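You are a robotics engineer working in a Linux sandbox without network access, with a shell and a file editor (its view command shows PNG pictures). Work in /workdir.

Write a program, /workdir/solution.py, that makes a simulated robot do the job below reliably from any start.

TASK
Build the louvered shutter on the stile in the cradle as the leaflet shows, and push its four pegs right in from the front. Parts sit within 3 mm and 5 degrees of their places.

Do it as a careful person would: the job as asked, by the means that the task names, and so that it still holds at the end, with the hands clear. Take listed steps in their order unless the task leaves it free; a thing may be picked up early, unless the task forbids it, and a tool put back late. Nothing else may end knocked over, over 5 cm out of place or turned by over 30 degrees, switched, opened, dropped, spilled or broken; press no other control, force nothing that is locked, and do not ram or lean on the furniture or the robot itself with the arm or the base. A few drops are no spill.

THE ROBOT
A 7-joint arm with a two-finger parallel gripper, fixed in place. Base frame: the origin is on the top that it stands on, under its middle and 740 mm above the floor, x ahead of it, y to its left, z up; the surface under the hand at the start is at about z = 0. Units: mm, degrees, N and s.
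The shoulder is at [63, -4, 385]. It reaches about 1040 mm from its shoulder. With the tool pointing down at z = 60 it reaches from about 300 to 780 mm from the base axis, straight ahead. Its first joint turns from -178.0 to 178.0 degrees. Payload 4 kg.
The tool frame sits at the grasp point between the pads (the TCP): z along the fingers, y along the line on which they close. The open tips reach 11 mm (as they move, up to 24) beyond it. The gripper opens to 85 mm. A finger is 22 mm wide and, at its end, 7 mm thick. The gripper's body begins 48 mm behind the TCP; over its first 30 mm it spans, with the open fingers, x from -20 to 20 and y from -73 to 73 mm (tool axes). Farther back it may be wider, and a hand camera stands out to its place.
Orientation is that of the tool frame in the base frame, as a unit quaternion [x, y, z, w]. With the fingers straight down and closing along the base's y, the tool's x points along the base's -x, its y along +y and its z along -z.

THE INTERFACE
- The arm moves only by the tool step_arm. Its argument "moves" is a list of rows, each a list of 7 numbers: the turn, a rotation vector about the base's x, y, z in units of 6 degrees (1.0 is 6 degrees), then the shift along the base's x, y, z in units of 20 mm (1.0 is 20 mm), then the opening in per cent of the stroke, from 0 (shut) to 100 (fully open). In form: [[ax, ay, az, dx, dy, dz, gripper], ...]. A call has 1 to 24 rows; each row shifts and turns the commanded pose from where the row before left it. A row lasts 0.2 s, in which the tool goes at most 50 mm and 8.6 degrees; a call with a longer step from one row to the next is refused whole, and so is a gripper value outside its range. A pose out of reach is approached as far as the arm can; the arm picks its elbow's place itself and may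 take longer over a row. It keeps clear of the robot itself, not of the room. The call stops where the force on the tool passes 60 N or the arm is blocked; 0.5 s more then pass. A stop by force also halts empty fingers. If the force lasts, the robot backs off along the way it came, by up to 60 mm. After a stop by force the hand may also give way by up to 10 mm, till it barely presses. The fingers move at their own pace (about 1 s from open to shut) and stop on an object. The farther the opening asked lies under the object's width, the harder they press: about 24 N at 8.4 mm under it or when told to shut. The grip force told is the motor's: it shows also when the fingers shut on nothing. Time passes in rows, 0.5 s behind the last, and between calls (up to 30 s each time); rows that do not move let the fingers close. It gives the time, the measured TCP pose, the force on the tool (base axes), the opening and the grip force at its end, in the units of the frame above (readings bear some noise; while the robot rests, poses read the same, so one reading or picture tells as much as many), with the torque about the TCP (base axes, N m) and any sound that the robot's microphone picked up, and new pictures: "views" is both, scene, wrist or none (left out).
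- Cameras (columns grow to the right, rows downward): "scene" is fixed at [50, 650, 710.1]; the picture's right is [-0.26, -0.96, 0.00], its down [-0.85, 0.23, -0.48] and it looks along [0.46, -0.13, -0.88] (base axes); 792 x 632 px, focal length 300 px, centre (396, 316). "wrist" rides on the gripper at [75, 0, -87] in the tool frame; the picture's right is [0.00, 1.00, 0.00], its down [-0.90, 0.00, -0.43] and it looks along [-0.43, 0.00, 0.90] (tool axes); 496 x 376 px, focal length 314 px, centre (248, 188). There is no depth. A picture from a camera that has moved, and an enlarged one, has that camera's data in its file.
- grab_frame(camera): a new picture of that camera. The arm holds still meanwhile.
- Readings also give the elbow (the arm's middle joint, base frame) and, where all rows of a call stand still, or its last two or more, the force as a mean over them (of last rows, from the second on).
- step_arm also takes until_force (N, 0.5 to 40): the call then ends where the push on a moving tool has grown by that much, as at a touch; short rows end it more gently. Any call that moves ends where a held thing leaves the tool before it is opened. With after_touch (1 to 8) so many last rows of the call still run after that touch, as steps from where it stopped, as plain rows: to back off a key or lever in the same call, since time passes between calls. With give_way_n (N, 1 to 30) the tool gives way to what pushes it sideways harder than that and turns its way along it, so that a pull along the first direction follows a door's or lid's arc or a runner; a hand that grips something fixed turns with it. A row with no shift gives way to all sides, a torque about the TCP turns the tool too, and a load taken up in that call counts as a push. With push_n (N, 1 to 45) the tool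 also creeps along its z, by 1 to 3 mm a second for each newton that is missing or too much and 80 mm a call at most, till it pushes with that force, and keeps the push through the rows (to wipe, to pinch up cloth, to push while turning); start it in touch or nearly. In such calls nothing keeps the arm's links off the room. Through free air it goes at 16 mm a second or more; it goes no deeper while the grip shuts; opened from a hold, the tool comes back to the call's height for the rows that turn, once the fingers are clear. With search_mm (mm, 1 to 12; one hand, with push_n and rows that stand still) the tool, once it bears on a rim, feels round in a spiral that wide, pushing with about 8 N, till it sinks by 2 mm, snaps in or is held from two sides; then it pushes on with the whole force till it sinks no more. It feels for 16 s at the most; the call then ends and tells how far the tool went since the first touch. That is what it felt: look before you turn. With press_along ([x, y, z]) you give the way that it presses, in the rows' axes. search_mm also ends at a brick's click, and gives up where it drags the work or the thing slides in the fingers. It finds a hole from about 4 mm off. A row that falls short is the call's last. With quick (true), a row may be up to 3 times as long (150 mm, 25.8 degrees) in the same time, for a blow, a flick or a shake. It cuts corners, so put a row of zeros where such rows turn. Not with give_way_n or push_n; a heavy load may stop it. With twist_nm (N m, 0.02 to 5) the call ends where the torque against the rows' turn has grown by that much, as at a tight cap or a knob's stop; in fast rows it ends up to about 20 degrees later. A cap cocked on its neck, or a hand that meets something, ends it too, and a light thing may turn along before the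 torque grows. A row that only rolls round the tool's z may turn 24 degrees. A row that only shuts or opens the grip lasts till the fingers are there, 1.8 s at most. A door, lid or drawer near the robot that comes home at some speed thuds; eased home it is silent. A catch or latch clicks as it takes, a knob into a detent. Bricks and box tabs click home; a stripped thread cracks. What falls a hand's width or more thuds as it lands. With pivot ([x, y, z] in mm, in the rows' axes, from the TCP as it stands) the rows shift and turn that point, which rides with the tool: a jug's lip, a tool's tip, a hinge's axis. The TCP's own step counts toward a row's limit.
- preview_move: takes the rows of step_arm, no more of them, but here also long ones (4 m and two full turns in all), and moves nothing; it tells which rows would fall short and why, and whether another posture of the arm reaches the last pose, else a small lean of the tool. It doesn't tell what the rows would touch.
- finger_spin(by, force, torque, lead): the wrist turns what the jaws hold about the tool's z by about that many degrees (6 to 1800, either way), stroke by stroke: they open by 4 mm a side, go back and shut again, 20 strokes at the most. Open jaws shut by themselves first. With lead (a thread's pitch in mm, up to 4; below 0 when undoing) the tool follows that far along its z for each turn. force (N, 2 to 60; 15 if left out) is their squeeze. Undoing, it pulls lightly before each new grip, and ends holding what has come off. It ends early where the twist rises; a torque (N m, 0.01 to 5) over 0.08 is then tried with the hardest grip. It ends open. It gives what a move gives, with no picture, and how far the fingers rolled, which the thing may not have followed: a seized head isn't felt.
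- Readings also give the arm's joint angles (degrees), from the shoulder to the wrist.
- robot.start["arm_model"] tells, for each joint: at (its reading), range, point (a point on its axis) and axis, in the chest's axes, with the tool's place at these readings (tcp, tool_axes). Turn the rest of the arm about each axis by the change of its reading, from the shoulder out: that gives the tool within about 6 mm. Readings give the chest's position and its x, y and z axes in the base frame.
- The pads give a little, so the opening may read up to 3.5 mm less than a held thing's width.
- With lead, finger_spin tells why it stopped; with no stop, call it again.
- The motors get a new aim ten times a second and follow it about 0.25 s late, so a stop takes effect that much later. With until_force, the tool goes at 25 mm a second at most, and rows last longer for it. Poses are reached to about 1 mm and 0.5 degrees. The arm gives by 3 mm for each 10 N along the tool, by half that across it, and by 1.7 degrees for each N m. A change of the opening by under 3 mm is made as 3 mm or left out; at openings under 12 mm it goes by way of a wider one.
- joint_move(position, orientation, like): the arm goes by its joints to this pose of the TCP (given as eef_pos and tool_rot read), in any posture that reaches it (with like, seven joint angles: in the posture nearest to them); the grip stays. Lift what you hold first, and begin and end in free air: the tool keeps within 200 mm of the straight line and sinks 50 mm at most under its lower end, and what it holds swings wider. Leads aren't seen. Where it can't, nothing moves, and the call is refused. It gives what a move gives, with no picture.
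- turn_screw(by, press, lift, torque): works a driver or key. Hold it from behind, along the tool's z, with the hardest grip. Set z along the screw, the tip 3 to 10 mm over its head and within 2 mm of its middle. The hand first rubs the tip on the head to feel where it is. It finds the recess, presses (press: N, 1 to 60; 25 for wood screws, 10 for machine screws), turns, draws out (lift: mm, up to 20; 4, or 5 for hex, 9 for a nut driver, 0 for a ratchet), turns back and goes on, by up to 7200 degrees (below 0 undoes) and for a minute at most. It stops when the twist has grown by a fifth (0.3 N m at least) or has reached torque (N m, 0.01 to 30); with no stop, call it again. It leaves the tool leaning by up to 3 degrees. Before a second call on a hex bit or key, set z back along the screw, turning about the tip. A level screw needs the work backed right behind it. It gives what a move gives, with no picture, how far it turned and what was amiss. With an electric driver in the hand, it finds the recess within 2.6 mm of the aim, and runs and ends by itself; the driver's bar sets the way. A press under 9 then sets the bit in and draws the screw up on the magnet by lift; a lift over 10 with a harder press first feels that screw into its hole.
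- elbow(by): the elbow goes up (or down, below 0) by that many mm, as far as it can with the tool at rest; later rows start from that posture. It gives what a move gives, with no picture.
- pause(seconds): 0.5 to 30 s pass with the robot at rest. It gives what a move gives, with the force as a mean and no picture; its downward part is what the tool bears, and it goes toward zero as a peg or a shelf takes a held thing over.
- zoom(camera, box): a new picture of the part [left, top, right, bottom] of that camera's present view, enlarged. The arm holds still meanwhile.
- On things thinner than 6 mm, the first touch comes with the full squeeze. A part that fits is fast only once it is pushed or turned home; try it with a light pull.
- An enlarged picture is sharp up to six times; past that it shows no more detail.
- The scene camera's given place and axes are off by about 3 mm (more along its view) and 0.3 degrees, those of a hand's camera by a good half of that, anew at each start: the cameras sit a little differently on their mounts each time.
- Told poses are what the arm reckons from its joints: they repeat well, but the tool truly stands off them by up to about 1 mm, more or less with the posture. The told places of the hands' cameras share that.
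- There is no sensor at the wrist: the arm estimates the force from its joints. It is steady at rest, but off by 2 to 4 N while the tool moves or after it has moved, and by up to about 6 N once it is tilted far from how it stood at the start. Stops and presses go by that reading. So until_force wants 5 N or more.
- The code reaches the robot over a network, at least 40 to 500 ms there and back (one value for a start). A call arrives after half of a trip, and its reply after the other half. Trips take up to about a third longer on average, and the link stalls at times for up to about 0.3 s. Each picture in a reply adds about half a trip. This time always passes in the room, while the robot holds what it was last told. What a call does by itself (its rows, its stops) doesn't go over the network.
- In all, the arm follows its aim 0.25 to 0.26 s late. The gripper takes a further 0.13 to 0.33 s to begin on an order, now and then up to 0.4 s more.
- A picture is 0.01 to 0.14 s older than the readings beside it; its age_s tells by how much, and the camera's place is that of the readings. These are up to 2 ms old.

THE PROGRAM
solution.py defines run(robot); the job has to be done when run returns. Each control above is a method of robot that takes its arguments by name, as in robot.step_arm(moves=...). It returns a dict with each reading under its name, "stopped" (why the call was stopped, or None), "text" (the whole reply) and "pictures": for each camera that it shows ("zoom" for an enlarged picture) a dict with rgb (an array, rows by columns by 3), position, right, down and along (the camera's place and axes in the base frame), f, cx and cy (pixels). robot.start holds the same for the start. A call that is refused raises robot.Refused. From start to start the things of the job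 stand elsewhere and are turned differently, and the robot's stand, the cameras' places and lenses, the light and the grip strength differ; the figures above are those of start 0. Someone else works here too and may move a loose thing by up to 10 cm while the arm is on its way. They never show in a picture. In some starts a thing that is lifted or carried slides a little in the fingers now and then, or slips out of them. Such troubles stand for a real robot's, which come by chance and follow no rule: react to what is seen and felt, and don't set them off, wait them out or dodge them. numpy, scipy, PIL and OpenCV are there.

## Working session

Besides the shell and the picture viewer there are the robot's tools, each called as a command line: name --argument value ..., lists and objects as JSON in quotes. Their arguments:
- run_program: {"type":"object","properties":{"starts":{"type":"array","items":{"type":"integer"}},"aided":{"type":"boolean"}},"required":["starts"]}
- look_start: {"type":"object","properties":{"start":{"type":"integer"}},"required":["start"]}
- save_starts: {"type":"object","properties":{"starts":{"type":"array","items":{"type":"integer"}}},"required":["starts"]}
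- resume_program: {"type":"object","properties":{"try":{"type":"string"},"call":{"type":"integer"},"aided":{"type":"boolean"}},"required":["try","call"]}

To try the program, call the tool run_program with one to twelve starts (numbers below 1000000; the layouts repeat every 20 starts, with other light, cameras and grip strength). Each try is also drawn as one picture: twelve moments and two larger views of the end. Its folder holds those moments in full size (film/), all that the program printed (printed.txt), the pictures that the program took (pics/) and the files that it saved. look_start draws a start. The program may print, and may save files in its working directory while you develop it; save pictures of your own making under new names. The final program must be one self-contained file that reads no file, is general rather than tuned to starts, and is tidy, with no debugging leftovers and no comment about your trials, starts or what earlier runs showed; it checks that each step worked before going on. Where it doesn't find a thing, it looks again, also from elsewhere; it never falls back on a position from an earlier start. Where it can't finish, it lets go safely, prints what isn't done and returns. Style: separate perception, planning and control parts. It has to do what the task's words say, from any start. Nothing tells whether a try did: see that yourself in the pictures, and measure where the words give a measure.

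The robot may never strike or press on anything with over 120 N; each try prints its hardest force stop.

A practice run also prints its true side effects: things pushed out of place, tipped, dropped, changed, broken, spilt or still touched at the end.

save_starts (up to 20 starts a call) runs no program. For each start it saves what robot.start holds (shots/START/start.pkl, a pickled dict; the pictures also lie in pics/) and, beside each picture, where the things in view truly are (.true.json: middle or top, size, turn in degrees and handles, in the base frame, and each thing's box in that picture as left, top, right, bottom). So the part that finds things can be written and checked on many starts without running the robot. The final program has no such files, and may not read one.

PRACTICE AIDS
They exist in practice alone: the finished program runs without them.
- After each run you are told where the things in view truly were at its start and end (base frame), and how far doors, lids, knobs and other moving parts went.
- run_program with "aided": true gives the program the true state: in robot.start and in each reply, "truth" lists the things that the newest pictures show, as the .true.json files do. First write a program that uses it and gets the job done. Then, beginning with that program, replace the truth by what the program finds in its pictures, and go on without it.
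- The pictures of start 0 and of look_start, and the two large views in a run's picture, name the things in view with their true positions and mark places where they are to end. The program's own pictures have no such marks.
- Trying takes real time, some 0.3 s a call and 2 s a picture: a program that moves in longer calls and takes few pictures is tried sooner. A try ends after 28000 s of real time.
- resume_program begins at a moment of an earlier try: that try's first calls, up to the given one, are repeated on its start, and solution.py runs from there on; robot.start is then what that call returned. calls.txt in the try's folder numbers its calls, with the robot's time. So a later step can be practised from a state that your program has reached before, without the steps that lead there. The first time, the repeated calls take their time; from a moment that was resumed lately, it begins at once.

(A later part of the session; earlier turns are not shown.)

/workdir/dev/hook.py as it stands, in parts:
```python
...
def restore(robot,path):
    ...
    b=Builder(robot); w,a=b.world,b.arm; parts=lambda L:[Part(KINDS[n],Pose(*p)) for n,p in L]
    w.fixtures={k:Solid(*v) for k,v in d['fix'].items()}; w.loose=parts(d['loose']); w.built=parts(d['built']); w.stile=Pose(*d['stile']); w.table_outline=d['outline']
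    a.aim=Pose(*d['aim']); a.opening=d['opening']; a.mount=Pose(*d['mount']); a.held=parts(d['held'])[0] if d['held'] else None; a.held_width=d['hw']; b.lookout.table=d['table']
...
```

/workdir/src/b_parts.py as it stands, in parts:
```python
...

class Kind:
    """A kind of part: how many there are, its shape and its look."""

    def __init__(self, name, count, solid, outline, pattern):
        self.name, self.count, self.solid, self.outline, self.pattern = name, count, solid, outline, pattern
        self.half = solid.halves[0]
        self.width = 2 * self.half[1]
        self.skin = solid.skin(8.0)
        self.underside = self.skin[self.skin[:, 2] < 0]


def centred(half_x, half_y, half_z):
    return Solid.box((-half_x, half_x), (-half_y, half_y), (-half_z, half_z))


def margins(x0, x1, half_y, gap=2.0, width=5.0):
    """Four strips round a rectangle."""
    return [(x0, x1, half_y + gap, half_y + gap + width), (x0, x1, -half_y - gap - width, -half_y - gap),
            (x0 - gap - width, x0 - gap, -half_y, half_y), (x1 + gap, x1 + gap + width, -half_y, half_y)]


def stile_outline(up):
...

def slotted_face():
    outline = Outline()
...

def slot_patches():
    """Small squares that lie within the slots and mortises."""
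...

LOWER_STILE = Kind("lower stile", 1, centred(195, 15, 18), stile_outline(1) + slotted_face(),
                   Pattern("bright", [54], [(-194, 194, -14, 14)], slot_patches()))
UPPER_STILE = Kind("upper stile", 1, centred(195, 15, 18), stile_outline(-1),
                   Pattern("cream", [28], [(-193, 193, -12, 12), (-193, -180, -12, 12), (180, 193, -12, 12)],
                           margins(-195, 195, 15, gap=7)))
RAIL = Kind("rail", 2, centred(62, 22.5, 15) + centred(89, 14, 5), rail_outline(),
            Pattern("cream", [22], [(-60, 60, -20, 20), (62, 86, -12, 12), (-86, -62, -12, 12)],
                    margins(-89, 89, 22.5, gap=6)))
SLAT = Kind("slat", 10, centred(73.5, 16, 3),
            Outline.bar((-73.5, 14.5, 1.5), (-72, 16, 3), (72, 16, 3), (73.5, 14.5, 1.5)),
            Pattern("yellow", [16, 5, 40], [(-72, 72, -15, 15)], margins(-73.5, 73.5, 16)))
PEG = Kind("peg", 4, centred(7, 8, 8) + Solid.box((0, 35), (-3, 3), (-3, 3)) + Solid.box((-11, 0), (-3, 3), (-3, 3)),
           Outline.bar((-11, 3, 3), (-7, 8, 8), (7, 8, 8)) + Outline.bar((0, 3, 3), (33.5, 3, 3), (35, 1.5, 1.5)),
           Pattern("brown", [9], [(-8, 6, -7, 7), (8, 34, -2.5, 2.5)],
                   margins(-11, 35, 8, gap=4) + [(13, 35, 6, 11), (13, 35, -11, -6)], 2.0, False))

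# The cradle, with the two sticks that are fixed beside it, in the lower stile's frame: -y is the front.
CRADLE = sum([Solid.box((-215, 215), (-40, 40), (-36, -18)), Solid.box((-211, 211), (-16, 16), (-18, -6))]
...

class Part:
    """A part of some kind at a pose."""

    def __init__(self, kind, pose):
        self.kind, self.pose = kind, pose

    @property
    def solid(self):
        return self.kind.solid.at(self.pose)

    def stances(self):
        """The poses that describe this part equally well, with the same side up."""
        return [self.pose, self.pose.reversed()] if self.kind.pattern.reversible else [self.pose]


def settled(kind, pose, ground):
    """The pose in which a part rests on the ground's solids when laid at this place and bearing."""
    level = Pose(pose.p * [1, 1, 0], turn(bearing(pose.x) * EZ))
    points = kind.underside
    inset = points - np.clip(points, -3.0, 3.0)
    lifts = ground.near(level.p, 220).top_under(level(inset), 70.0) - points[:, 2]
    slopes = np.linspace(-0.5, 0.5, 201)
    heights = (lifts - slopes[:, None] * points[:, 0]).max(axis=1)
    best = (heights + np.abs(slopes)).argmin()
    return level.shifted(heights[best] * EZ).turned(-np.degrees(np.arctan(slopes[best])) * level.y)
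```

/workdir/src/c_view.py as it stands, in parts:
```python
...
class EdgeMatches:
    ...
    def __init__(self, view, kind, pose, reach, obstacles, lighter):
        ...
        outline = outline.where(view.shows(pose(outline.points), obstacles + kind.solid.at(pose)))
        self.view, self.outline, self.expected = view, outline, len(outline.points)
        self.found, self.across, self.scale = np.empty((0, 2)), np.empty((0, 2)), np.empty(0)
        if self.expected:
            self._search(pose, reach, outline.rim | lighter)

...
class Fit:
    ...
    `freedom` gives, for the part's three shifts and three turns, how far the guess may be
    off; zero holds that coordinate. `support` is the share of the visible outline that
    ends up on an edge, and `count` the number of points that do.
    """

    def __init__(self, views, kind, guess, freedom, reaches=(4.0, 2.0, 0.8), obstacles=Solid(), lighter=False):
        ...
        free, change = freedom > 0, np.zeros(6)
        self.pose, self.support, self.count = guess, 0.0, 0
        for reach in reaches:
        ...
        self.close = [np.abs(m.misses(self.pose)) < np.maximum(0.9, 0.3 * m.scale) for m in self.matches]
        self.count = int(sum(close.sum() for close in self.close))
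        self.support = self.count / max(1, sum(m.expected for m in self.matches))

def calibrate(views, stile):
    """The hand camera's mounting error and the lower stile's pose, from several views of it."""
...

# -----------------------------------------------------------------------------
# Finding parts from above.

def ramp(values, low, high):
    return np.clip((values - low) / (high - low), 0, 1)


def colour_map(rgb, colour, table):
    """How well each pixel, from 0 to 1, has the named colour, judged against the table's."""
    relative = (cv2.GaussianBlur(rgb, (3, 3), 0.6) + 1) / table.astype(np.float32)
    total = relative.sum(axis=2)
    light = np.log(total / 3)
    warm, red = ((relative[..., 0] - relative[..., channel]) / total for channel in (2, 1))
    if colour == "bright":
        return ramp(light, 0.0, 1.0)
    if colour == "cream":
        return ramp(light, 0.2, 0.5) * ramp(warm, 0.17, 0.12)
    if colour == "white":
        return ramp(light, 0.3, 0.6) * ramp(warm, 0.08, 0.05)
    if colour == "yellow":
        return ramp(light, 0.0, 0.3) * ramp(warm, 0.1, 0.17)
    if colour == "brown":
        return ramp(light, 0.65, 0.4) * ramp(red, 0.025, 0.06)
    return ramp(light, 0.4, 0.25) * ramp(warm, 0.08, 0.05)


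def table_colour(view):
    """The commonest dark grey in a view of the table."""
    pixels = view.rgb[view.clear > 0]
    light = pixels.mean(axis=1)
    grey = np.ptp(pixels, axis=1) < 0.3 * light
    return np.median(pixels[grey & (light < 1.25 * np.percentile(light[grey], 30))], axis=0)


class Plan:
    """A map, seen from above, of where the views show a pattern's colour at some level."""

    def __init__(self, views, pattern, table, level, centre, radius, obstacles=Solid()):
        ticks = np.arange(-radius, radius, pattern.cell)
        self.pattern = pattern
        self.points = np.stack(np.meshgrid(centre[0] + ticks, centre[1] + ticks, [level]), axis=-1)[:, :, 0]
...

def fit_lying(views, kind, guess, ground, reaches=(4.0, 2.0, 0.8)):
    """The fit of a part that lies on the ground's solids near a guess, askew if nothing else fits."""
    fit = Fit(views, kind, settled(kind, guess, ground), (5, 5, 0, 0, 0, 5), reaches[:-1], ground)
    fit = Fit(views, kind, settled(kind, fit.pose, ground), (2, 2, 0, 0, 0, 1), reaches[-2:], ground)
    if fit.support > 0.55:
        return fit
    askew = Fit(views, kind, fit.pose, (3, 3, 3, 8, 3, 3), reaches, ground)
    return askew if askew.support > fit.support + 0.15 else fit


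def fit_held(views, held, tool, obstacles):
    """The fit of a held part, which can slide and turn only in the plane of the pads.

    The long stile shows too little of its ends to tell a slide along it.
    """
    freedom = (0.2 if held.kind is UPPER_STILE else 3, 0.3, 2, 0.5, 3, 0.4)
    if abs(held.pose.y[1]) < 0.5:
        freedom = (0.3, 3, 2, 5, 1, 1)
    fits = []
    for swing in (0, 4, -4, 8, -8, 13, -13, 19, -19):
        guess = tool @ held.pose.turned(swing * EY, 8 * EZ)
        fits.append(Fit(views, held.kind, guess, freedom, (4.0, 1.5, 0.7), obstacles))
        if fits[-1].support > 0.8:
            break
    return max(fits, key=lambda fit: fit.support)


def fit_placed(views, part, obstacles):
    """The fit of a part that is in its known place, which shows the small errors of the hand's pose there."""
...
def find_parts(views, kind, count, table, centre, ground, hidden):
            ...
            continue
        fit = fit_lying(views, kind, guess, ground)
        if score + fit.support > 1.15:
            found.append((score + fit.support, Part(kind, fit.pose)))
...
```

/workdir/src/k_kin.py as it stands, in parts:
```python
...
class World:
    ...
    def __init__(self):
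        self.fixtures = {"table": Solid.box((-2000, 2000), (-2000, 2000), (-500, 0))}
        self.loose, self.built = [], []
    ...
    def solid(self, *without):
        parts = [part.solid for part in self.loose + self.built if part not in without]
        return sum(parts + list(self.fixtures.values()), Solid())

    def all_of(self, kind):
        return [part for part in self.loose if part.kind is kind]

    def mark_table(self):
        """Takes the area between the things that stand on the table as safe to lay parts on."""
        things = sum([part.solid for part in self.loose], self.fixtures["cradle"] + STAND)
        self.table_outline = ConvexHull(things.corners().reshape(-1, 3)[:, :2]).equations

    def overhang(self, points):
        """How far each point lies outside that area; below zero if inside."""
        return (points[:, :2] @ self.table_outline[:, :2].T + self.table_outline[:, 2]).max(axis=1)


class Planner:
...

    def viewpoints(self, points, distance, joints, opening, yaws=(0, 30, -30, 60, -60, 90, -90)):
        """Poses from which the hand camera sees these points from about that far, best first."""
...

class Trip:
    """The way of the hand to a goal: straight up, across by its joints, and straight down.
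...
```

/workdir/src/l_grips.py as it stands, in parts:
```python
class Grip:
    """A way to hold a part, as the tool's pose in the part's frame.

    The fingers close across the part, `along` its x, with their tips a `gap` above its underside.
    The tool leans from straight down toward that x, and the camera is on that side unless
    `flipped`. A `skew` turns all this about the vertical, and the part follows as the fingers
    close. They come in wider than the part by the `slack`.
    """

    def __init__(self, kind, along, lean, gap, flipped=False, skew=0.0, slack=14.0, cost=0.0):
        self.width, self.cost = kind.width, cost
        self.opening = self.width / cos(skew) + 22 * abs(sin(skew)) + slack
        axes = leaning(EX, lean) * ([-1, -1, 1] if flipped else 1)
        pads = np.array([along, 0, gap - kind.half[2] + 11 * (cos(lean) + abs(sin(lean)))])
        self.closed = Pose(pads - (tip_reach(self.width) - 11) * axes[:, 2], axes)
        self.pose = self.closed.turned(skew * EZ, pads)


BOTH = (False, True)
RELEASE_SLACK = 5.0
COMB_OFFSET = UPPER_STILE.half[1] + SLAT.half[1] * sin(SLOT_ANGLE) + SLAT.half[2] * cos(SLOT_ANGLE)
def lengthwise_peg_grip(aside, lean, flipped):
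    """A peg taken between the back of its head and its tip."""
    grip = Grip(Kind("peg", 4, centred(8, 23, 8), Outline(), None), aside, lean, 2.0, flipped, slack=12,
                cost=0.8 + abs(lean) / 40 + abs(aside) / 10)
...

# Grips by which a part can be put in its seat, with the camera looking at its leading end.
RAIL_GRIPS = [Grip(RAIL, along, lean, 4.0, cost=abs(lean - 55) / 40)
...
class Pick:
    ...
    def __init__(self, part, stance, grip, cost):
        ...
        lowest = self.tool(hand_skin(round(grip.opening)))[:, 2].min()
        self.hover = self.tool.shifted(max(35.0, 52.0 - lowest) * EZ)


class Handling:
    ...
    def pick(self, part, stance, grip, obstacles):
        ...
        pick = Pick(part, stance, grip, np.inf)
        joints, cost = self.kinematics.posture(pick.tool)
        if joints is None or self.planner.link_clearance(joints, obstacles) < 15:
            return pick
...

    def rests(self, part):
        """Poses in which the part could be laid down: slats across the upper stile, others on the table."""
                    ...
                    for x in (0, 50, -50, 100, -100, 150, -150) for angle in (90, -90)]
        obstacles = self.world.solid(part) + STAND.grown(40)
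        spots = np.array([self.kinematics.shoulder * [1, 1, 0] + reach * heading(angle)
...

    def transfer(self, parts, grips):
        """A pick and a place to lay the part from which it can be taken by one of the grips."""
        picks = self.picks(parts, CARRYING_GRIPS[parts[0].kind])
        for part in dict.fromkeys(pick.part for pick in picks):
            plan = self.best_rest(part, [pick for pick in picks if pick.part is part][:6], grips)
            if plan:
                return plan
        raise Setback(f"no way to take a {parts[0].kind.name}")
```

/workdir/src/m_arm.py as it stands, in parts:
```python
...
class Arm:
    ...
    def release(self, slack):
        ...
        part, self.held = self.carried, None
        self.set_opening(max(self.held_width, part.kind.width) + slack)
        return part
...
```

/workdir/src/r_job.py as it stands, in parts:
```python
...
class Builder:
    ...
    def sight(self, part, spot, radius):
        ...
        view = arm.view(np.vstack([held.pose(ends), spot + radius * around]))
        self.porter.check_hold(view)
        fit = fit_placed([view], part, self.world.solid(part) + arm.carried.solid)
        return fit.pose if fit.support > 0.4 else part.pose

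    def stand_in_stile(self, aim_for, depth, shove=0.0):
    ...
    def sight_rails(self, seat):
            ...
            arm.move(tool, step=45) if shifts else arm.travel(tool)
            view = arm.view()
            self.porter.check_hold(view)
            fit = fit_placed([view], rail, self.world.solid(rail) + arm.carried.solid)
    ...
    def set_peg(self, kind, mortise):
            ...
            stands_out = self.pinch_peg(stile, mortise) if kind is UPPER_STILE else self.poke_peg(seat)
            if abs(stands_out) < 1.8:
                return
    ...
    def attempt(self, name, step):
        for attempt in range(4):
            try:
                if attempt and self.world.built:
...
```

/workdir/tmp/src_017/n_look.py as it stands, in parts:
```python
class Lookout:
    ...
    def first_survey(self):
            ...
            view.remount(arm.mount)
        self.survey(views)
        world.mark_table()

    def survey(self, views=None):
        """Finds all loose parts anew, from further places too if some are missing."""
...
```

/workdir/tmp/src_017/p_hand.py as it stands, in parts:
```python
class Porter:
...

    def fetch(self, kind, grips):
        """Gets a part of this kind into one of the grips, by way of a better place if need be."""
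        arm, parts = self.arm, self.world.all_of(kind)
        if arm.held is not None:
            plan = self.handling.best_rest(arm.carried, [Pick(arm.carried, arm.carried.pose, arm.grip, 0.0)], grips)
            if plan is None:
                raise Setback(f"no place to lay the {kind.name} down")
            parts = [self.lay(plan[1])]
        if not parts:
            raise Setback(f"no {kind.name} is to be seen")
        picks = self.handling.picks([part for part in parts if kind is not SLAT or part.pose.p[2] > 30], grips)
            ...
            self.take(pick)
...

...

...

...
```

```bash
cd /workdir && cp -r src tmp/src_023 && python3 - <<'EOF'
def sub(p,a,b,new):
    s=open(p).read(); i=s.index(a); j=s.index(b,i) if b else len(s); open(p,'w').write(s[:i]+new+s[j:])
def rep(p,a,b):
    s=open(p).read(); assert a in s,(p,a); open(p,'w').write(s.replace(a,b))
# ---- parts
p='src/b_parts.py'
sub(p,'class Kind:','def centred(','''class Kind:
    """A kind of part: how many there are, its shape and its look.

    After any of the quarter turns about its length that are `alike`, it is the same as before.
    """

    def __init__(self, name, count, alike, solid, outline, pattern):
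        self.name, self.count, self.alike = name, count, alike
        self.solid, self.outline, self.pattern = solid, outline, pattern
        self.half = solid.halves[0]
        self.width = 2 * self.half[1]
        self.skin = solid.skin(8.0)
        self.length = np.ptp(self.skin[:, 0])
        self.underside = self.skin[self.skin[:, 2] < 0]


def quarter_turns(count):
    return Pose(axes=turn(90 * count * EX))


''')
rep(p,'Kind("lower stile", 1, ','Kind("lower stile", 1, [0], ')
rep(p,'Kind("upper stile", 1, centred(195, 15, 18), stile_outline(-1),','Kind("upper stile", 1, [0], centred(195, 15, 18), stile_outline(-1) + slotted_face(-1),')
rep(p,'stile_outline(1) + slotted_face(),','stile_outline(1) + slotted_face(1),')
rep(p,'Kind("rail", 2, ','Kind("rail", 2, [0, 2], ')
rep(p,'Kind("slat", 10, ','Kind("slat", 10, [0, 2], ')
rep(p,'PEG = Kind("peg", 4, centred(7, 8, 8) + Solid.box((0, 35), (-3, 3), (-3, 3)) + Solid.box((-11, 0), (-3, 3), (-3, 3)),','PEG = Kind("peg", 4, [0, 1, 2, 3], centred(7, 8, 8) + Solid.box((-11, 35), (-3, 3), (-3, 3)),')
rep(p,'Pattern("brown", [9],','Pattern("brown", [9, 27],')
sub(p,'def slotted_face():','def slot_patches','''def slotted_face(up):
    outline = Outline()
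    for x in SLOT_X:
        outline += Outline.hole(np.array([x, 0, 18 * up]), 16.35 * heading(SLOT_ANGLE),
                                3.3 * up * heading(SLOT_ANGLE + 90))
    for x in MORTISE_X:
        outline += Outline.hole(np.array([x, 0, 18 * up]), 14.35 * EX, 5.3 * up * EY)
    return outline


''')
sub(p,'class Part:','def settled(','''class Part:
    """A part of some kind at a pose. A `stray` one was dropped or moved, and may lie on others."""

    def __init__(self, kind, pose, stray=False):
        self.kind, self.pose, self.stray = kind, pose, stray

    @property
    def solid(self):
        return self.kind.solid.at(self.pose)

    @property
    def side(self):
        """The number of quarter turns about the part's length that brings its z nearest to straight up."""
        return int(np.argmax([(self.pose @ quarter_turns(count)).z[2] for count in range(4)]))

    def stances(self):
        """The poses that describe this part equally well, with the same side up."""
        return [self.pose, self.pose.reversed()] if self.kind.pattern.reversible else [self.pose]

    def lies_like(self, pose, slack):
        """Whether both ends of the part are that near to where they would be at the pose."""
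        probes = np.array([[1, 1, 0], [-1, -1, 0]]) * [self.kind.length / 2, self.kind.half[1], 0]
        return any(np.abs(stance(probes) - pose(probes)).max() < slack for stance in self.stances())


def on_table(kind, pose):
    """The pose moved up or down until the part touches the table."""
    return pose.shifted(-pose(kind.skin)[:, 2].min() * EZ)


''')
rep(p,'# The cradle, with the two','TABLE = Solid.box((-2000, 2000), (-2000, 2000), (-500, 0))\n\n# The cradle, with the two')
# ---- perception
p='src/c_view.py'
rep(p,'''        self.view, self.outline, self.expected = view, outline, len(outline.points)
''','''        self.view, self.outline, self.expected = view, outline, outline
''')
rep(p,'''        if self.expected:
''','''        if len(outline.points):
''')
rep(p,'''    off; zero holds that coordinate. `support` is the share of the visible outline that
    ends up on an edge, and `count` the number of points that do.
''','''    off; zero holds that coordinate. `support` is the share of the visible outline that
    ends up on an edge, `end_support` that of its crosswise edges, and `count` the number
    of points that do.
''')
rep(p,'self.pose, self.support, self.count = guess, 0.0, 0','self.pose, self.support, self.end_support, self.count = guess, 0.0, 0.0, 0')
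sub(p,'        self.count = int(sum(','def calibrate','''        along = np.concatenate([m.outline.along[close, 0] for m, close in zip(self.matches, self.close)])
        expected = np.concatenate([m.expected.along[:, 0] for m in self.matches])
        self.count, self.support = len(along), len(along) / len(expected)
        self.end_support = (np.sum(np.abs(along) < 0.5) + 2) / (np.sum(np.abs(expected) < 0.5) + 2)


''')
sub(p,'def fit_lying(','def fit_placed(','''def fit_lying(views, kind, guess, ground, reaches=(4.0, 2.0, 0.8)):
    """The fit of a part that lies on the ground's solids near a guess, and askew if the guess does."""
    if not Part(kind, guess).lies_like(settled(kind, guess, ground), 2.5):
        return Fit(views, kind, guess, (3, 3, 1, 1, 1, 2), reaches, ground)
    fit = Fit(views, kind, settled(kind, guess, ground), (5, 5, 0, 0, 0, 5), reaches[:-1], ground)
    return Fit(views, kind, settled(kind, fit.pose, ground), (2, 2, 0, 0, 0, 1), reaches[-2:], ground)


def fit_held(views, held, tool, obstacles):
    """The fit of a held part, which can slide and turn only in the plane of the pads.

    The long stile shows too little of its ends to tell a slide along it.
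    """
    closing = np.abs(held.pose.R[1]) > 0.5
    slides = [0.2 if held.kind is UPPER_STILE else 3, 2, 2]
    freedom = (*np.where(closing, 0.3, slides), *np.where(closing, 3, 0.45))
    fits = []
    for swing in (0, 4, -4, 8, -8, 13, -13, 19, -19):
        guess = tool @ held.pose.turned(swing * EY, 8 * EZ)
        fits.append(Fit(views, held.kind, guess, freedom, (4.0, 1.5, 0.7), obstacles))
        if fits[-1].support > 0.8:
            break
    return max(fits, key=lambda fit: fit.support)


''')
rep(p,'        fit = fit_lying(views, kind, guess, ground)\n','        fit = fit_lying(views, kind, settled(kind, guess, ground), ground)\n')
open(p,'a').write('''

# -----------------------------------------------------------------------------
# Finding a part that may lie in any way.

def stray_spots(views, kind, table, centre, known):
    """Scores and places where the kind's colour shows with no known solid to explain it."""
    reach, width = max(6.0, kind.half[0] / 2), 0.7 * kind.half[1]
    patch = Pattern(kind.pattern.colour, [], [(-reach, reach, -width, width)], [], kind.pattern.cell)
    return [(score, pose.p) for level in (10, 45)
            for score, pose in Plan(views, patch, table, level, centre, 660, known.grown(3)).candidates(0.12, 300)]


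class Silhouettes:
    """Where some views show a kind's colour (1), where they don't (-1), and where known solids are in them (0)."""

    def __init__(self, views, kind, table, known):
        self.views, self.kind = views, kind
        self.maps = [view.clear * view.free_of(known.grown(1.5))
                     * (2 * colour_map(view.rgb, kind.pattern.colour, table) - 1) for view in views]

    def _votes(self, points):
        """Each view's value at a 2-D array of points."""
        pixels = [view.project(points) for view in self.views]
        return np.array([view.sample(values, where) * view.inside(where)
                         for view, values, where in zip(self.views, self.maps, pixels)])

    def _cover(self, places, axes):
        """For each pose, the area of the kind's colour that the part would cover, less that of other colours."""
        points = self.kind.solid.skin(self.kind.length / 9) * 0.9
        points = places[:, None] + points @ axes.transpose(0, 2, 1)
        votes = np.where(points[..., 2] < -1, -1, self._votes(points)).mean(axis=2)
        faces = np.prod(self.kind.half) / self.kind.half
        areas = [np.abs(np.einsum("ij,ijk->ik", unit(view.camera.p - places), axes)) @ faces for view in self.views]
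        return (votes * areas).sum(axis=0)

    def poses(self, spot):
        """Poses near the spot that match the silhouettes, found by trying many and varying the best."""
        length, random = self.kind.length, np.random.default_rng(0)
        ticks = np.linspace(-1, 1, 70) * (length + 40)
        grid = np.stack(np.meshgrid(spot[0] + ticks, spot[1] + ticks, np.arange(3, 150, 5)), axis=-1)
        votes = self._votes(grid.reshape(len(ticks), -1, 3)).reshape(len(self.views), -1)
        hull = grid.reshape(-1, 3)[(votes.min(axis=0) > -0.3) & (votes.sum(axis=0) > 1.2)]
        if len(hull) < 10:
            return []
        first, second = hull[random.integers(len(hull), size=(2, 3000))]
        along = unit(second - first + random.normal(size=first.shape))
        across = unit(np.cross(along, random.normal(size=first.shape)))
        places, axes = (first + second) / 2, np.stack([along, across, np.cross(along, across)], axis=2)
        for spread in np.geomspace(length / 12, 0.7, 14):
            best = np.repeat(np.argsort(-self._cover(places, axes))[:100], 15)
            steps = spread * random.normal(size=(len(best), 6)) * random.random((len(best), 1))
            places = places[best] + steps[:, :3]
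            axes = axes[best] @ Rotation.from_rotvec(2 * steps[:, 3:] / [self.kind.width, length, length]).as_matrix()
        return [Pose(places[i], axes[i]) for i in np.argsort(-self._cover(places, axes))[:60:20]]


def find_stray(views, kind, table, spot, known, ground):
    """A part near a spot that is not one of the known solids, however it lies, or None."""
    sides = [count for count in range(4) if count == 0 or count + 1 < 4 / len(kind.alike) + 1]
    fits = [Fit(views, kind, pose @ quarter_turns(count), (4, 4, 4, 10, 3, 3), (5.0, 2.5, 1.2, 0.8), ground)
            for pose in Silhouettes(views, kind, table, known).poses(spot) for count in sides]
    fit = max(fits, key=lambda fit: fit.count, default=None)
    if fit is None or fit.support < 0.5:
        return None
    pose = max((fit.pose @ quarter_turns(count) for count in kind.alike), key=lambda pose: pose.z[2])
    return Part(kind, pose, stray=True)
''')
rep(p,'    sides = [count for count in range(4) if count == 0 or count + 1 < 4 / len(kind.alike) + 1]\n','    sides = range(4 // len(kind.alike))\n')
# ---- planning
p='src/k_kin.py'
rep(p,'self.fixtures = {"table": Solid.box((-2000, 2000), (-2000, 2000), (-500, 0))}','self.fixtures = {}')
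rep(p,'return sum(parts + list(self.fixtures.values()), Solid())','return sum(parts + list(self.fixtures.values()), TABLE)')
rep(p,'''    def all_of(self, kind):
        return [part for part in self.loose if part.kind is kind]
''','''    def all_of(self, kind):
        return [part for part in self.loose if part.kind is kind]

    def missing(self, kind, held):
        """How many parts of this kind are neither built in, nor held, nor known to lie somewhere."""
        return kind.count - [part.kind for part in self.loose + self.built + [held] if part].count(kind)

    def lookalikes(self, kind):
        """The known solids that could be taken for a part of this kind, or hide it."""
        cradle = Solid() if kind is PEG else self.fixtures["cradle"] + self.built[0].solid
        return sum([part.solid for part in self.loose + self.built[1:]], STAND + self.fixtures["leaflet"] + cradle)
''')
sub(p,'    def viewpoints(','class Trip:','''    def viewpoints(self, points, distance, joints, opening, yaws=(0, 30, -30, 60, -60, 90, -90), unlike=()):
        """Poses from which the hand camera sees these points from about that far, best first.

        The camera keeps away from the places that it is to be `unlike`.
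        """
        target, obstacles = points.mean(axis=0), self.world.solid(*self.world.loose)
        sight = np.array([-sin(20), 0, cos(20)])
        choices = []
        for yaw, lean in itertools.product(yaws, (20, 5, -10, 35, 50)):
            axes = leaning(turn(yaw * EZ) @ self.kinematics.outward(target), lean)
            pose = Pose(target - axes @ (CAMERA_PLACE + distance * sight), axes)
            eye = pose(CAMERA_PLACE)
            hidden = (obstacles.grown(-1) + STAND).hides(eye, points).mean()
            sameness = sum(ramp(angle_between(eye - target, place - target), 50, 5) for place in unlike)
            cost = self.cost(pose, opening, self.world.solid(), 20, joints)
            choices.append((cost + abs(lean - 20) / 25 + 4 * hidden + 6 * sameness, pose))
        return [pose for cost, pose in sorted(choices, key=lambda choice: choice[0]) if np.isfinite(cost)]


''')
p='src/l_grips.py'
sub(p,'class Grip:','BOTH =','''class Grip:
    """A way to hold a part, as the tool's pose in the part's frame.

    The fingers close across the part, `along` its x, with their tips a `gap` above its underside.
    The tool leans from straight down toward that x, and the camera is on that side unless
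    `flipped`. A `skew` turns all this about the vertical, and the part follows as the fingers
    close. They come in wider than the part by the `slack`. The part lies with that `side` up.
    """

    def __init__(self, kind, along, lean, gap, flipped=False, skew=0.0, slack=14.0, cost=0.0, side=0):
        _, half_width, half_height = kind.half[[0, 2, 1]] if side % 2 else kind.half
        self.width, self.height, self.side, self.cost = 2 * half_width, 2 * half_height, side, cost
        self.opening = self.width / cos(skew) + 22 * abs(sin(skew)) + slack
        axes = leaning(EX, lean) * ([-1, -1, 1] if flipped else 1)
        pads = np.array([along, 0, gap - half_height + 11 * (cos(lean) + abs(sin(lean)))])
        closed = Pose(pads - (tip_reach(self.width) - 11) * axes[:, 2], axes)
        self.closed, self.pose = quarter_turns(side) @ closed, quarter_turns(side) @ closed.turned(skew * EZ, pads)


''')
rep(p,'Kind("peg", 4, centred(8, 23, 8), Outline(), None)','Kind("peg", 4, [0], centred(8, 23, 8), Outline(), None)')
rep(p,'''# Grips by which a part can be put in its seat''','''AWKWARD_GRIPS = {
    RAIL: [Grip(RAIL, along, lean, gap, flipped, cost=1 + gap / 20 + abs(lean) / 60)
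           for along in (0, -35) for lean in (0, 25, -25, 50, -50) for gap in (4, 14) for flipped in BOTH],
    SLAT: [Grip(SLAT, along, lean, gap, flipped, slack=8, cost=1 + (gap + 5) / 16 + abs(lean) / 60)
           for along in (0, -20, -40, -60) for lean in (0, 25, -25, 50, -50) for gap in (-3, 1.3) for flipped in BOTH],
    PEG: [Grip(PEG, along, lean, gap, flipped, slack=8, cost=1 + gap / 10 + abs(lean) / 40)
          for along in (0, 8, -8) for lean in (0, 25, -25, 45, -45) for gap in (2, 8) for flipped in BOTH],
    UPPER_STILE: [Grip(UPPER_STILE, along, lean, 20.0, flipped, cost=1 + abs(along) / 20)
                  for along in (0, -20) for lean in (0, 28, -28, 50, -50) for flipped in BOTH],
}

# Shallow grips by which a part that lies on the wrong side is tipped onto the next.
TURNING_GRIPS = {
    kind: [Grip(kind, 0, lean, 2 * kind.half[2 - side % 2] - 13, side=side, cost=abs(lean) / 30)
           for side in (1, 2, 3) for lean in (0, 25, -25, 45, -45)] for kind in CARRYING_GRIPS}

# Grips by which a part can be put in its seat''')
rep(p,'''        self.hover = self.tool.shifted(max(35.0, 52.0 - lowest) * EZ)
''','''        up = EZ - self.tool.y * self.tool.y[2]
        self.hover = self.tool.shifted(max(35.0, 52.0 - lowest) * up / max(up[2], 0.3))
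''')
rep(p,'''        joints, cost = self.kinematics.posture(pick.tool)
        if joints''','''        if pick.tool.z[2] > -0.2 or abs(pick.tool.y[2]) > 0.7:
            return pick
        joints, cost = self.kinematics.posture(pick.tool)
        if joints''')
sub(p,'    def rests(self, part):','        obstacles = self.world.solid(part) + STAND.grown(40)','''    def next_parts(self, kind):
        """The parts of a kind that may be taken next: strays before others, and slats from the stage's end."""
        parts, stages = self.world.all_of(kind), self.world.all_of(UPPER_STILE)
        if any(part.stray for part in parts):
            return sorted((part for part in parts if part.stray), key=lambda part: -part.pose.p[2])[:1]
        return sorted(parts, key=lambda part: np.linalg.norm(part.pose.p - stages[0].pose.p)) if stages else parts

    def rests(self, part):
        """Poses in which the part could be laid down: slats across the upper stile, others on the table."""
        if part.kind is not SLAT or not self.world.all_of(UPPER_STILE):
            return self.table_rests(part)
        stage = self.world.all_of(UPPER_STILE)[0]
        top = stage.pose @ quarter_turns(stage.side) @ Pose(stage.kind.half[2 - stage.side % 2] * EZ)
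        return [top @ Pose([x, 0, SLAT.half[2]], turn(angle * EZ))
                for x in (0, 50, -50, 100, -100, 150, -150) for angle in (90, -90)]

    def table_rests(self, part):
''')
sub(p,'    def transfer(self',None,'''    def transfer(self, parts, grips):
        """A pick and a place to lay the part from which it can be taken by one of the grips, or None."""
        kind = parts[0].kind
        for choice, ways in ((parts[:3], CARRYING_GRIPS), (parts[3:], CARRYING_GRIPS), (parts, AWKWARD_GRIPS)):
            picks = sorted(self.picks(choice, ways[kind]), key=lambda pick: pick.cost + 0.5 * parts.index(pick.part))
            for part in dict.fromkeys(pick.part for pick in picks):
                plan = self.best_rest(part, [pick for pick in picks if pick.part is part][:6], grips)
                if plan:
                    return plan
        return None

    def turn_over(self, part):
        """A pick, and a tilted pose from which the part falls onto its next side when let go, or None."""
        picks = self.picks([part], TURNING_GRIPS[part.kind])[:2] if part.side else []
        obstacles, choices = self.world.solid(part), []
        for pick, rest in itertools.product(picks, self.table_rests(part) if picks else []):
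            grip = pick.grip
            tilt = (np.degrees(np.arctan2(grip.width, grip.height)) + 11) * (1 if grip.side == 1 else -1)
            tilted = on_table(part.kind, rest @ Pose(axes=turn(tilt * EX)) @ quarter_turns(-grip.side))
            cost = max(self.planner.cost(tilted.shifted(lift * EZ) @ grip.closed, grip.width + 8, obstacles, 1.0)
                       for lift in (0, 50))
            choices.append((pick.cost + cost + np.linalg.norm(rest.p - part.pose.p) / 300, pick, tilted))
        cost, pick, tilted = min(choices, key=lambda choice: choice[0], default=(np.inf, None, None))
        return (pick, tilted) if np.isfinite(cost) else None

    def _fingertips_on(self, part, shifts):
        """The easiest pose of the shut fingers on top of a part from which they can make these shifts, or None."""
        obstacles, choices = self.world.solid(part), []
        for aside, yaw, lean in itertools.product((0, 0.5, -0.5), (0, 45, -45, 90, -90), (0, 20, 35, 50, 62)):
            spot = part.pose.p + aside * part.kind.half[1] * np.cross(EZ, unit(part.pose.x * [1, 1, 0]))
            spot[2] = part.solid.top_under(spot[None], 300.0)[0]
            axes = leaning(turn(yaw * EZ) @ self.kinematics.outward(spot), lean)
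            tool = Pose(spot - axes @ [-11 * (lean > 0), 0, tip_reach(0)], axes)
            cost = max(self.planner.cost(tool.shifted(shift), 0, obstacles, 1.5) for shift in (0 * EZ, 50 * EZ, *shifts))
            choices.append((cost + lean / 40 + 2 * abs(aside) + 1e3 * (spot[2] < 1), tool))
        cost, tool = min(choices, key=lambda choice: choice[0])
        return tool if cost < 1e3 else None

    def drag(self, part):
        """A pose of the fingertips on a part, and two shifts that take it to where it can be gripped, or None."""
        kind, stile, obstacles = part.kind, self.world.stile, self.world.solid(part)
        level = on_table(kind, Pose(part.pose.p, turn(bearing(part.pose.x) * EZ)) @ quarter_turns(-part.side))
        footprint = np.unique(part.pose(kind.skin).round() * [1, 1, 0], axis=0) + 3 * EZ
        grips = [grip for grip in (TURNING_GRIPS if part.side else AWKWARD_GRIPS)[kind]][::3]

        def overlap(shift):
            return np.sum(obstacles.near(level.p + shift, kind.length).distance(footprint + shift) < 0)

        ways = [(sides[0] * across * stile.y, sides[0] * across * stile.y + sides[1] * along * stile.x)
                for across in (0, 12, 22, 32, 50, 80, 120) for along in (0, 30, 60, 100, 150, 220, 300, 380)
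                for sides in itertools.product((1, -1)[:1 + bool(across)], (1, -1)[:1 + bool(along)])]
        for corner, end in sorted(ways[1:], key=lambda way: np.abs(stile.R.T @ way[1]).sum()):
            steps = np.vstack([np.linspace(0 * EZ, corner, 6), np.linspace(corner, end, 14)])
            if (overlap(end) or self.world.overhang(footprint + end).max() > 25
                    or max(map(overlap, steps)) > overlap(0 * EZ) + 2):
                continue
            picks = self.picks([Part(kind, level.shifted(end))], grips, [part])
            tool = picks and picks[0].cost < 3.2 and self._fingertips_on(part, (corner, end))
            if tool:
                return tool, (corner, end)
        return None


''')
rep(p,'grips = [grip for grip in (TURNING_GRIPS if part.side else AWKWARD_GRIPS)[kind]][::3]','grips = TURNING_GRIPS[kind] if part.side else AWKWARD_GRIPS[kind][::3]')
# ---- control
p='src/m_arm.py'
rep(p,'max(self.held_width, part.kind.width) + slack','max(self.held_width, self.grip.width) + slack')
p='src/n_look.py'
rep(p,'''        self.survey(views)
        world.mark_table()
''','''        self._find_lying(views)
        if self._missing():
            self._find_lying(views + self.overview(self.SECOND_OVERVIEW))
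        world.mark_table()
''')
sub(p,'    def survey(self',None,'''    def survey(self):
        """Finds all loose parts anew, and looks closely for those that are not where they were."""
        world, near = self.world, self.arm.pose.p
        former, views = world.loose, []
        for places in (self.OVERVIEW, self.SECOND_OVERVIEW):
            views += self.overview(places)
            self._find_lying(views)
            found = world.loose
            world.loose = [part for part in former if any(part.lies_like(other.pose, 5) for other in found)]
            for kind in self._missing():
                self._search(kind, views, near, [part.pose.p for part in found if part.kind is kind])
            former = world.loose
            if not self._missing():
                return

    def examine(self, kind, spot):
        """Looks at a spot from three sides for a part, however it lies. True if there is one."""
        world, views = self.world, []
        points = spot * [1, 1, 0] + [[x, y, 25] for x in (-30, 30) for y in (-30, 30)]
        for _ in range(3):
            views += self.look_at(points, 240 + 0.6 * kind.length, unlike=[view.camera.p for view in views])
        part = len(views) > 1 and find_stray(views, kind, self.table, spot, world.lookalikes(kind), world.solid())
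        if part:
            world.loose.append(part)
        return bool(part)

    def _missing(self):
        return [kind for kind in (UPPER_STILE, RAIL, SLAT, PEG) if self.world.missing(kind, self.arm.held) > 0]

    def _find_lying(self, views):
        """Finds anew the loose parts that lie in the usual ways."""
        world = self.world
        hidden = sum([part.solid for part in world.built[1:]], STAND + world.fixtures["leaflet"])
        world.loose = []
        for kind in self._missing():
            world.loose += find_parts(views, kind, world.missing(kind, self.arm.held), self.table,
                                      world.stile(-30 * EY), world.solid(), hidden)

    def _search(self, kind, views, near, likely):
        """Examines the likely places, then those where the views show something unexplained, nearest first."""
        world, tried = self.world, []
        while kind in self._missing() and len(tried) < 3:
            known = world.lookalikes(kind)
            spots = stray_spots(views, kind, self.table, world.stile(-30 * EY), known)
            spots.sort(key=lambda spot: np.linalg.norm((spot[1] - near)[:2]) / 800 - spot[0])
            spots = [spot for spot in likely + [spot for _, spot in spots]
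                     if world.overhang(spot[None])[0] < 70 and known.distance(spot[None])[0] > -1
                     and all(np.linalg.norm(spot - other) > 70 for other in tried)]
            if not spots:
                return
            if not self.examine(kind, spots[0]):
                tried.append(spots[0])
            likely = [spot for spot in likely if spot is not spots[0]]


''')
p='src/p_hand.py'
sub(p,'    def fetch(self','    def take(self','''    def fetch(self, kind, grips):
        """Gets a part of this kind into one of the grips, by way of a better place if need be."""
        laid = self.put_down(grips) if self.arm.held else None
        for _ in range(6):
            parts = [laid] if laid else self.handling.next_parts(kind)
            if not parts:
                raise Setback(f"no {kind.name} is to be seen")
            picks = self.handling.picks(parts, grips)
            if picks and (laid or picks[0].cost < 4):
                return self.take(picks[0])
            laid = self.rearrange(parts, grips)
        raise Setback(f"the {kind.name} lies badly")

    def put_down(self, grips):
        """Lays the held part where one of the grips can take it, and returns it as it lies."""
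        arm = self.arm
        plan = self.handling.best_rest(arm.carried, [Pick(arm.carried, arm.carried.pose, arm.grip, 0.0)], grips)
        if plan is None:
            raise Setback(f"no place to lay the {arm.held.kind.name} down")
        return self.lay(plan[1])

    def rearrange(self, parts, grips):
        """Makes one of the parts easier to take by the grips. Returns it if it is now ready for them."""
        plan = self.handling.transfer(parts, grips)
        if plan:
            self.take(plan[0])
            return self.lay(plan[1])
        part, plan = parts[0], self.handling.turn_over(parts[0])
        if plan:
            self.take(plan[0])
            part = self.lay(plan[1])
        else:
            self.drag(part)
        self.world.loose.remove(part)
        if not self.lookout.examine(part.kind, part.pose.p):
            raise Setback(f"the {part.kind.name} is not where it was left")
        return None

    def drag(self, part):
        """Draws a part over the table with the shut fingertips."""
        arm, plan = self.arm, self.handling.drag(part)
        if plan is None:
            self.world.loose.remove(part)
            raise Setback(f"no way to take the {part.kind.name}")
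        touch, shifts = plan
        arm.travel(touch.shifted(50 * EZ), 0)
        arm.move(touch.shifted(14 * EZ))
        arm.feel(touch.shifted(-min(10, part.pose.p[2]) * EZ))
        pressed = arm.aim.shifted(-2.5 * EZ)
        arm.move(pressed)
        arm.move(*(pressed.shifted(shift) for shift in shifts), step=5, until_force=20)
        part.pose = part.pose.shifted((arm.aim.p - pressed.p) * [1, 1, 0])
        arm.move(arm.aim.shifted(55 * EZ))

''')
rep(p,'''        if fit.support < 0.5:
            raise''','''        if fit.support < 0.55 or fit.end_support < 0.25:
            self.world.loose.remove(part)
            raise''')
rep(p,'''            raise Setback(f"something is in the way of the fingers at the {part.kind.name}")
        if not grip.width - 5 < arm.set_opening(0) < grip.opening - 5:
            arm.set_opening(grip.opening)
            raise Setback(f"the fingers missed the {part.kind.name}")
        self.world.loose.remove(part)
''','''            raise Setback(f"something is in the way of the fingers at the {part.kind.name}")
        if not grip.width - 5 < arm.set_opening(0) < grip.width + 4:
            arm.set_opening(grip.opening)
            raise Setback(f"the fingers missed the {part.kind.name}")
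''')
rep(p,'''        if arm.feel(pick.tool) > 3:
''','''        self.world.loose.remove(part)
        if arm.feel(pick.tool) > 3:
''')
sub(p,'    def check_hold(self',None,'''    def check_hold(self, view):
        """Finds how the part sits in the fingers now. False if the picture doesn't tell."""
        arm = self.arm
        fit = fit_held([view], arm.held, arm.pose, self.world.solid())
        if fit.support > 0.45:
            arm.held.pose = arm.pose.inverse() @ fit.pose
        return fit.support > 0.45

    def lay(self, rest):
        """Lays the held part down, and returns it as it lies."""
        arm, ground = self.arm, self.world.solid()
        above = rest.shifted(max(35.0, 55.0 - rest(arm.held.kind.skin)[:, 2].min()) * EZ)
        arm.travel(arm.holding_at(above))
        view = arm.view()
        self.check_hold(view)
        if arm.held.kind is SLAT and rest.p[2] > 30:
            stage = self.world.all_of(UPPER_STILE)[0]
            if fit_placed([view], stage, self.world.solid(stage) + arm.carried.solid).support < 0.4:
                self.world.loose.remove(stage)
                raise Setback("the upper stile is not where it was")
        arm.move(arm.holding_at(above))
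        arm.feel(arm.holding_at(rest.shifted(0.3 * EZ)))
        part = arm.release(8)
        part.pose = settled(part.kind, part.pose, ground)
        self.world.loose.append(part)
        back = arm.aim.shifted(-22 * arm.aim.z)
        arm.move(back, back.shifted((above.p[2] - rest.p[2] - 10) * EZ))
        return part


''')
p='src/r_job.py'
rep(p,'''        self.porter.check_hold(view)
        fit = fit_placed([view], part, self.world.solid(part) + arm.carried.solid)
        return fit.pose if fit.support > 0.4 else part.pose
''','''        return self.locate(part, view)

    def locate(self, part, view):
        """Finds the held part and a built one in a view; returns the built one's pose."""
        arm = self.arm
        if not self.porter.check_hold(view):
            raise Setback(f"the {arm.held.kind.name} has shifted in the fingers")
        fit = fit_placed([view], part, self.world.solid(part) + arm.carried.solid)
        return fit.pose if fit.support > 0.4 else part.pose
''')
sub(p,'''            view = arm.view()
            self.porter.check_hold(view)''','        twist =','''            shifts.append((self.locate(rail, arm.view()).p - rail.pose.p) * [1, 1, 0])
''')
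rep(p,'if abs(stands_out) < 1.8:','if -4 < stands_out < 1:')
rep(p,'for attempt in range(4):\n            try:','for attempt in range(7):\n            try:')
EOF
grep -n "table\"\]\|fixtures\[" src/*.py | head -20; sed -i "s/w.fixtures={k:Solid(\*v) for k,v in d\['fix'\].items()}/w.fixtures={k:Solid(*v) for k,v in d['fix'].items() if k!='table'}/" dev/hook.py dev/ck.py
cat > tmp/e.py <<'EOF'
__name__='x'; exec(open('/workdir/dev/feas.py').read())
for s in (12,16):
    w,pl,h=setup(s); K=pl.kinematics
    for kind,G in ((RAIL,RAIL_GRIPS),(PEG,PEG_GRIPS)):
        if kind is PEG: w.loose=w.all_of(PEG)
        for p in w.all_of(kind):
            t=time.time(); plan=h.transfer([p],G)
            if plan is None or plan[0].cost>3:
                d=h.drag(p); print(s,kind.name,p.pose.p,plan and plan[0].cost,d and (d[0].p,d[0].z,d[1]),time.time()-t)
w,pl,h=setup(0)
for p in w.all_of(RAIL)[:1]+w.all_of(UPPER_STILE)+w.all_of(SLAT)[:1]:
  P=p.pose
  for k in (1,2,3):
    if k in p.kind.alike: continue
    t=time.time(); p.pose=on_table(p.kind,P@quarter_turns(k)) if p.kind is not SLAT else on_table(SLAT,Pose([400,-250,0])@quarter_turns(k)); r=h.turn_over(p); print(p.kind.name,p.side,r and (r[0].cost,r[1].p,r[1].z,(r[1]@r[0].grip.closed).z),time.time()-t)
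  p.pose=P
w.loose=[p for p in w.loose if p.kind is not SLAT]
for y in (-60,-75,-90,-137,-153,-170,-216):
    p=Part(SLAT,w.stile@Pose([-50,y,-33])); w.loose.append(p); t=time.time(); plan=h.transfer([p],SLAT_GRIPS[:1]); d=h.drag(p)
    print(y,plan and plan[0].cost,d and (d[0].z,w.stile.R.T@d[1][1]),time.time()-t); w.loose.remove(p)
EOF
OMP_NUM_THREADS=1 python3 tmp/e.py
```

```text
src/k_kin.py:148:        cradle = Solid() if kind is PEG else self.fixtures["cradle"] + self.built[0].solid
src/k_kin.py:149:        return sum([part.solid for part in self.loose + self.built[1:]], STAND + self.fixtures["leaflet"] + cradle)
src/k_kin.py:153:        things = sum([part.solid for part in self.loose], self.fixtures["cradle"] + STAND)
src/n_look.py:48:        world.fixtures["leaflet"] = self.UNKNOWN
src/n_look.py:55:        world.fixtures["leaflet"] = Solid() if leaflet is None else LEAFLET.at(leaflet)
src/n_look.py:59:        world.fixtures["cradle"] = CRADLE.at(world.stile)
src/n_look.py:100:        hidden = sum([part.solid for part in world.built[1:]], STAND + world.fixtures["leaflet"])
12 rail [446.18 787.62  15.  ] None None 0.11590218544006348
12 rail [462.3  700.11  15.  ] 3.3697054158675535 (array([463.32, 701.89,  56.54]), array([ 0.17,  0.3 , -0.94]), (array([-22.  ,  -0.04,  -0.  ]), array([-21.95, -30.04,  -0.  ]))) 2.4998435974121094
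16 rail [455.62 702.99  15.  ] None None 0.15129518508911133
16 peg [203.9  733.07   8.  ] None None 2.3406665325164795
rail 3 (np.float64(0.1292979809548858), array([355.87, 556.16,  26.54]), array([-0.38,  0.6 ,  0.7 ]), array([-0.37,  0.6 , -0.71])) 0.4673306941986084
rail 1 (np.float64(0.1292979809548858), array([355.87, 556.16,  26.54]), array([-0.38,  0.6 ,  0.7 ]), array([-0.37,  0.6 , -0.71])) 0.4625372886657715
upper stile 3 None 0.36115241050720215
upper stile 2 None 0.3582923412322998
upper stile 1 None 0.3584742546081543
slat 3 (np.float64(0.5768375390501381), array([192.41, 461.31,  15.98]), array([-0.89,  0.26,  0.37]), array([-0.35,  0.1 , -0.93])) 0.3906514644622803
slat 1 (np.float64(0.5768375390501381), array([192.41, 461.31,  15.98]), array([-0.89,  0.26,  0.37]), array([-0.35,  0.1 , -0.93])) 0.3881251811981201
-60 None (array([ 0.,  0., -1.]), array([220.,   0.,  -0.])) 6.480633497238159
-75 None (array([ 0.,  0., -1.]), array([220.,  12.,  -0.])) 6.08199405670166
-90 None (array([ 0.,  0., -1.]), array([220.,  22.,  -0.])) 8.601518630981445
-137 None None 7.262403726577759
-153 None None 4.434413194656372
-170 None None 5.586899995803833
-216 None (array([ 0.,  0., -1.]), array([ -0., -22.,  -0.])) 1.1498210430145264
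```

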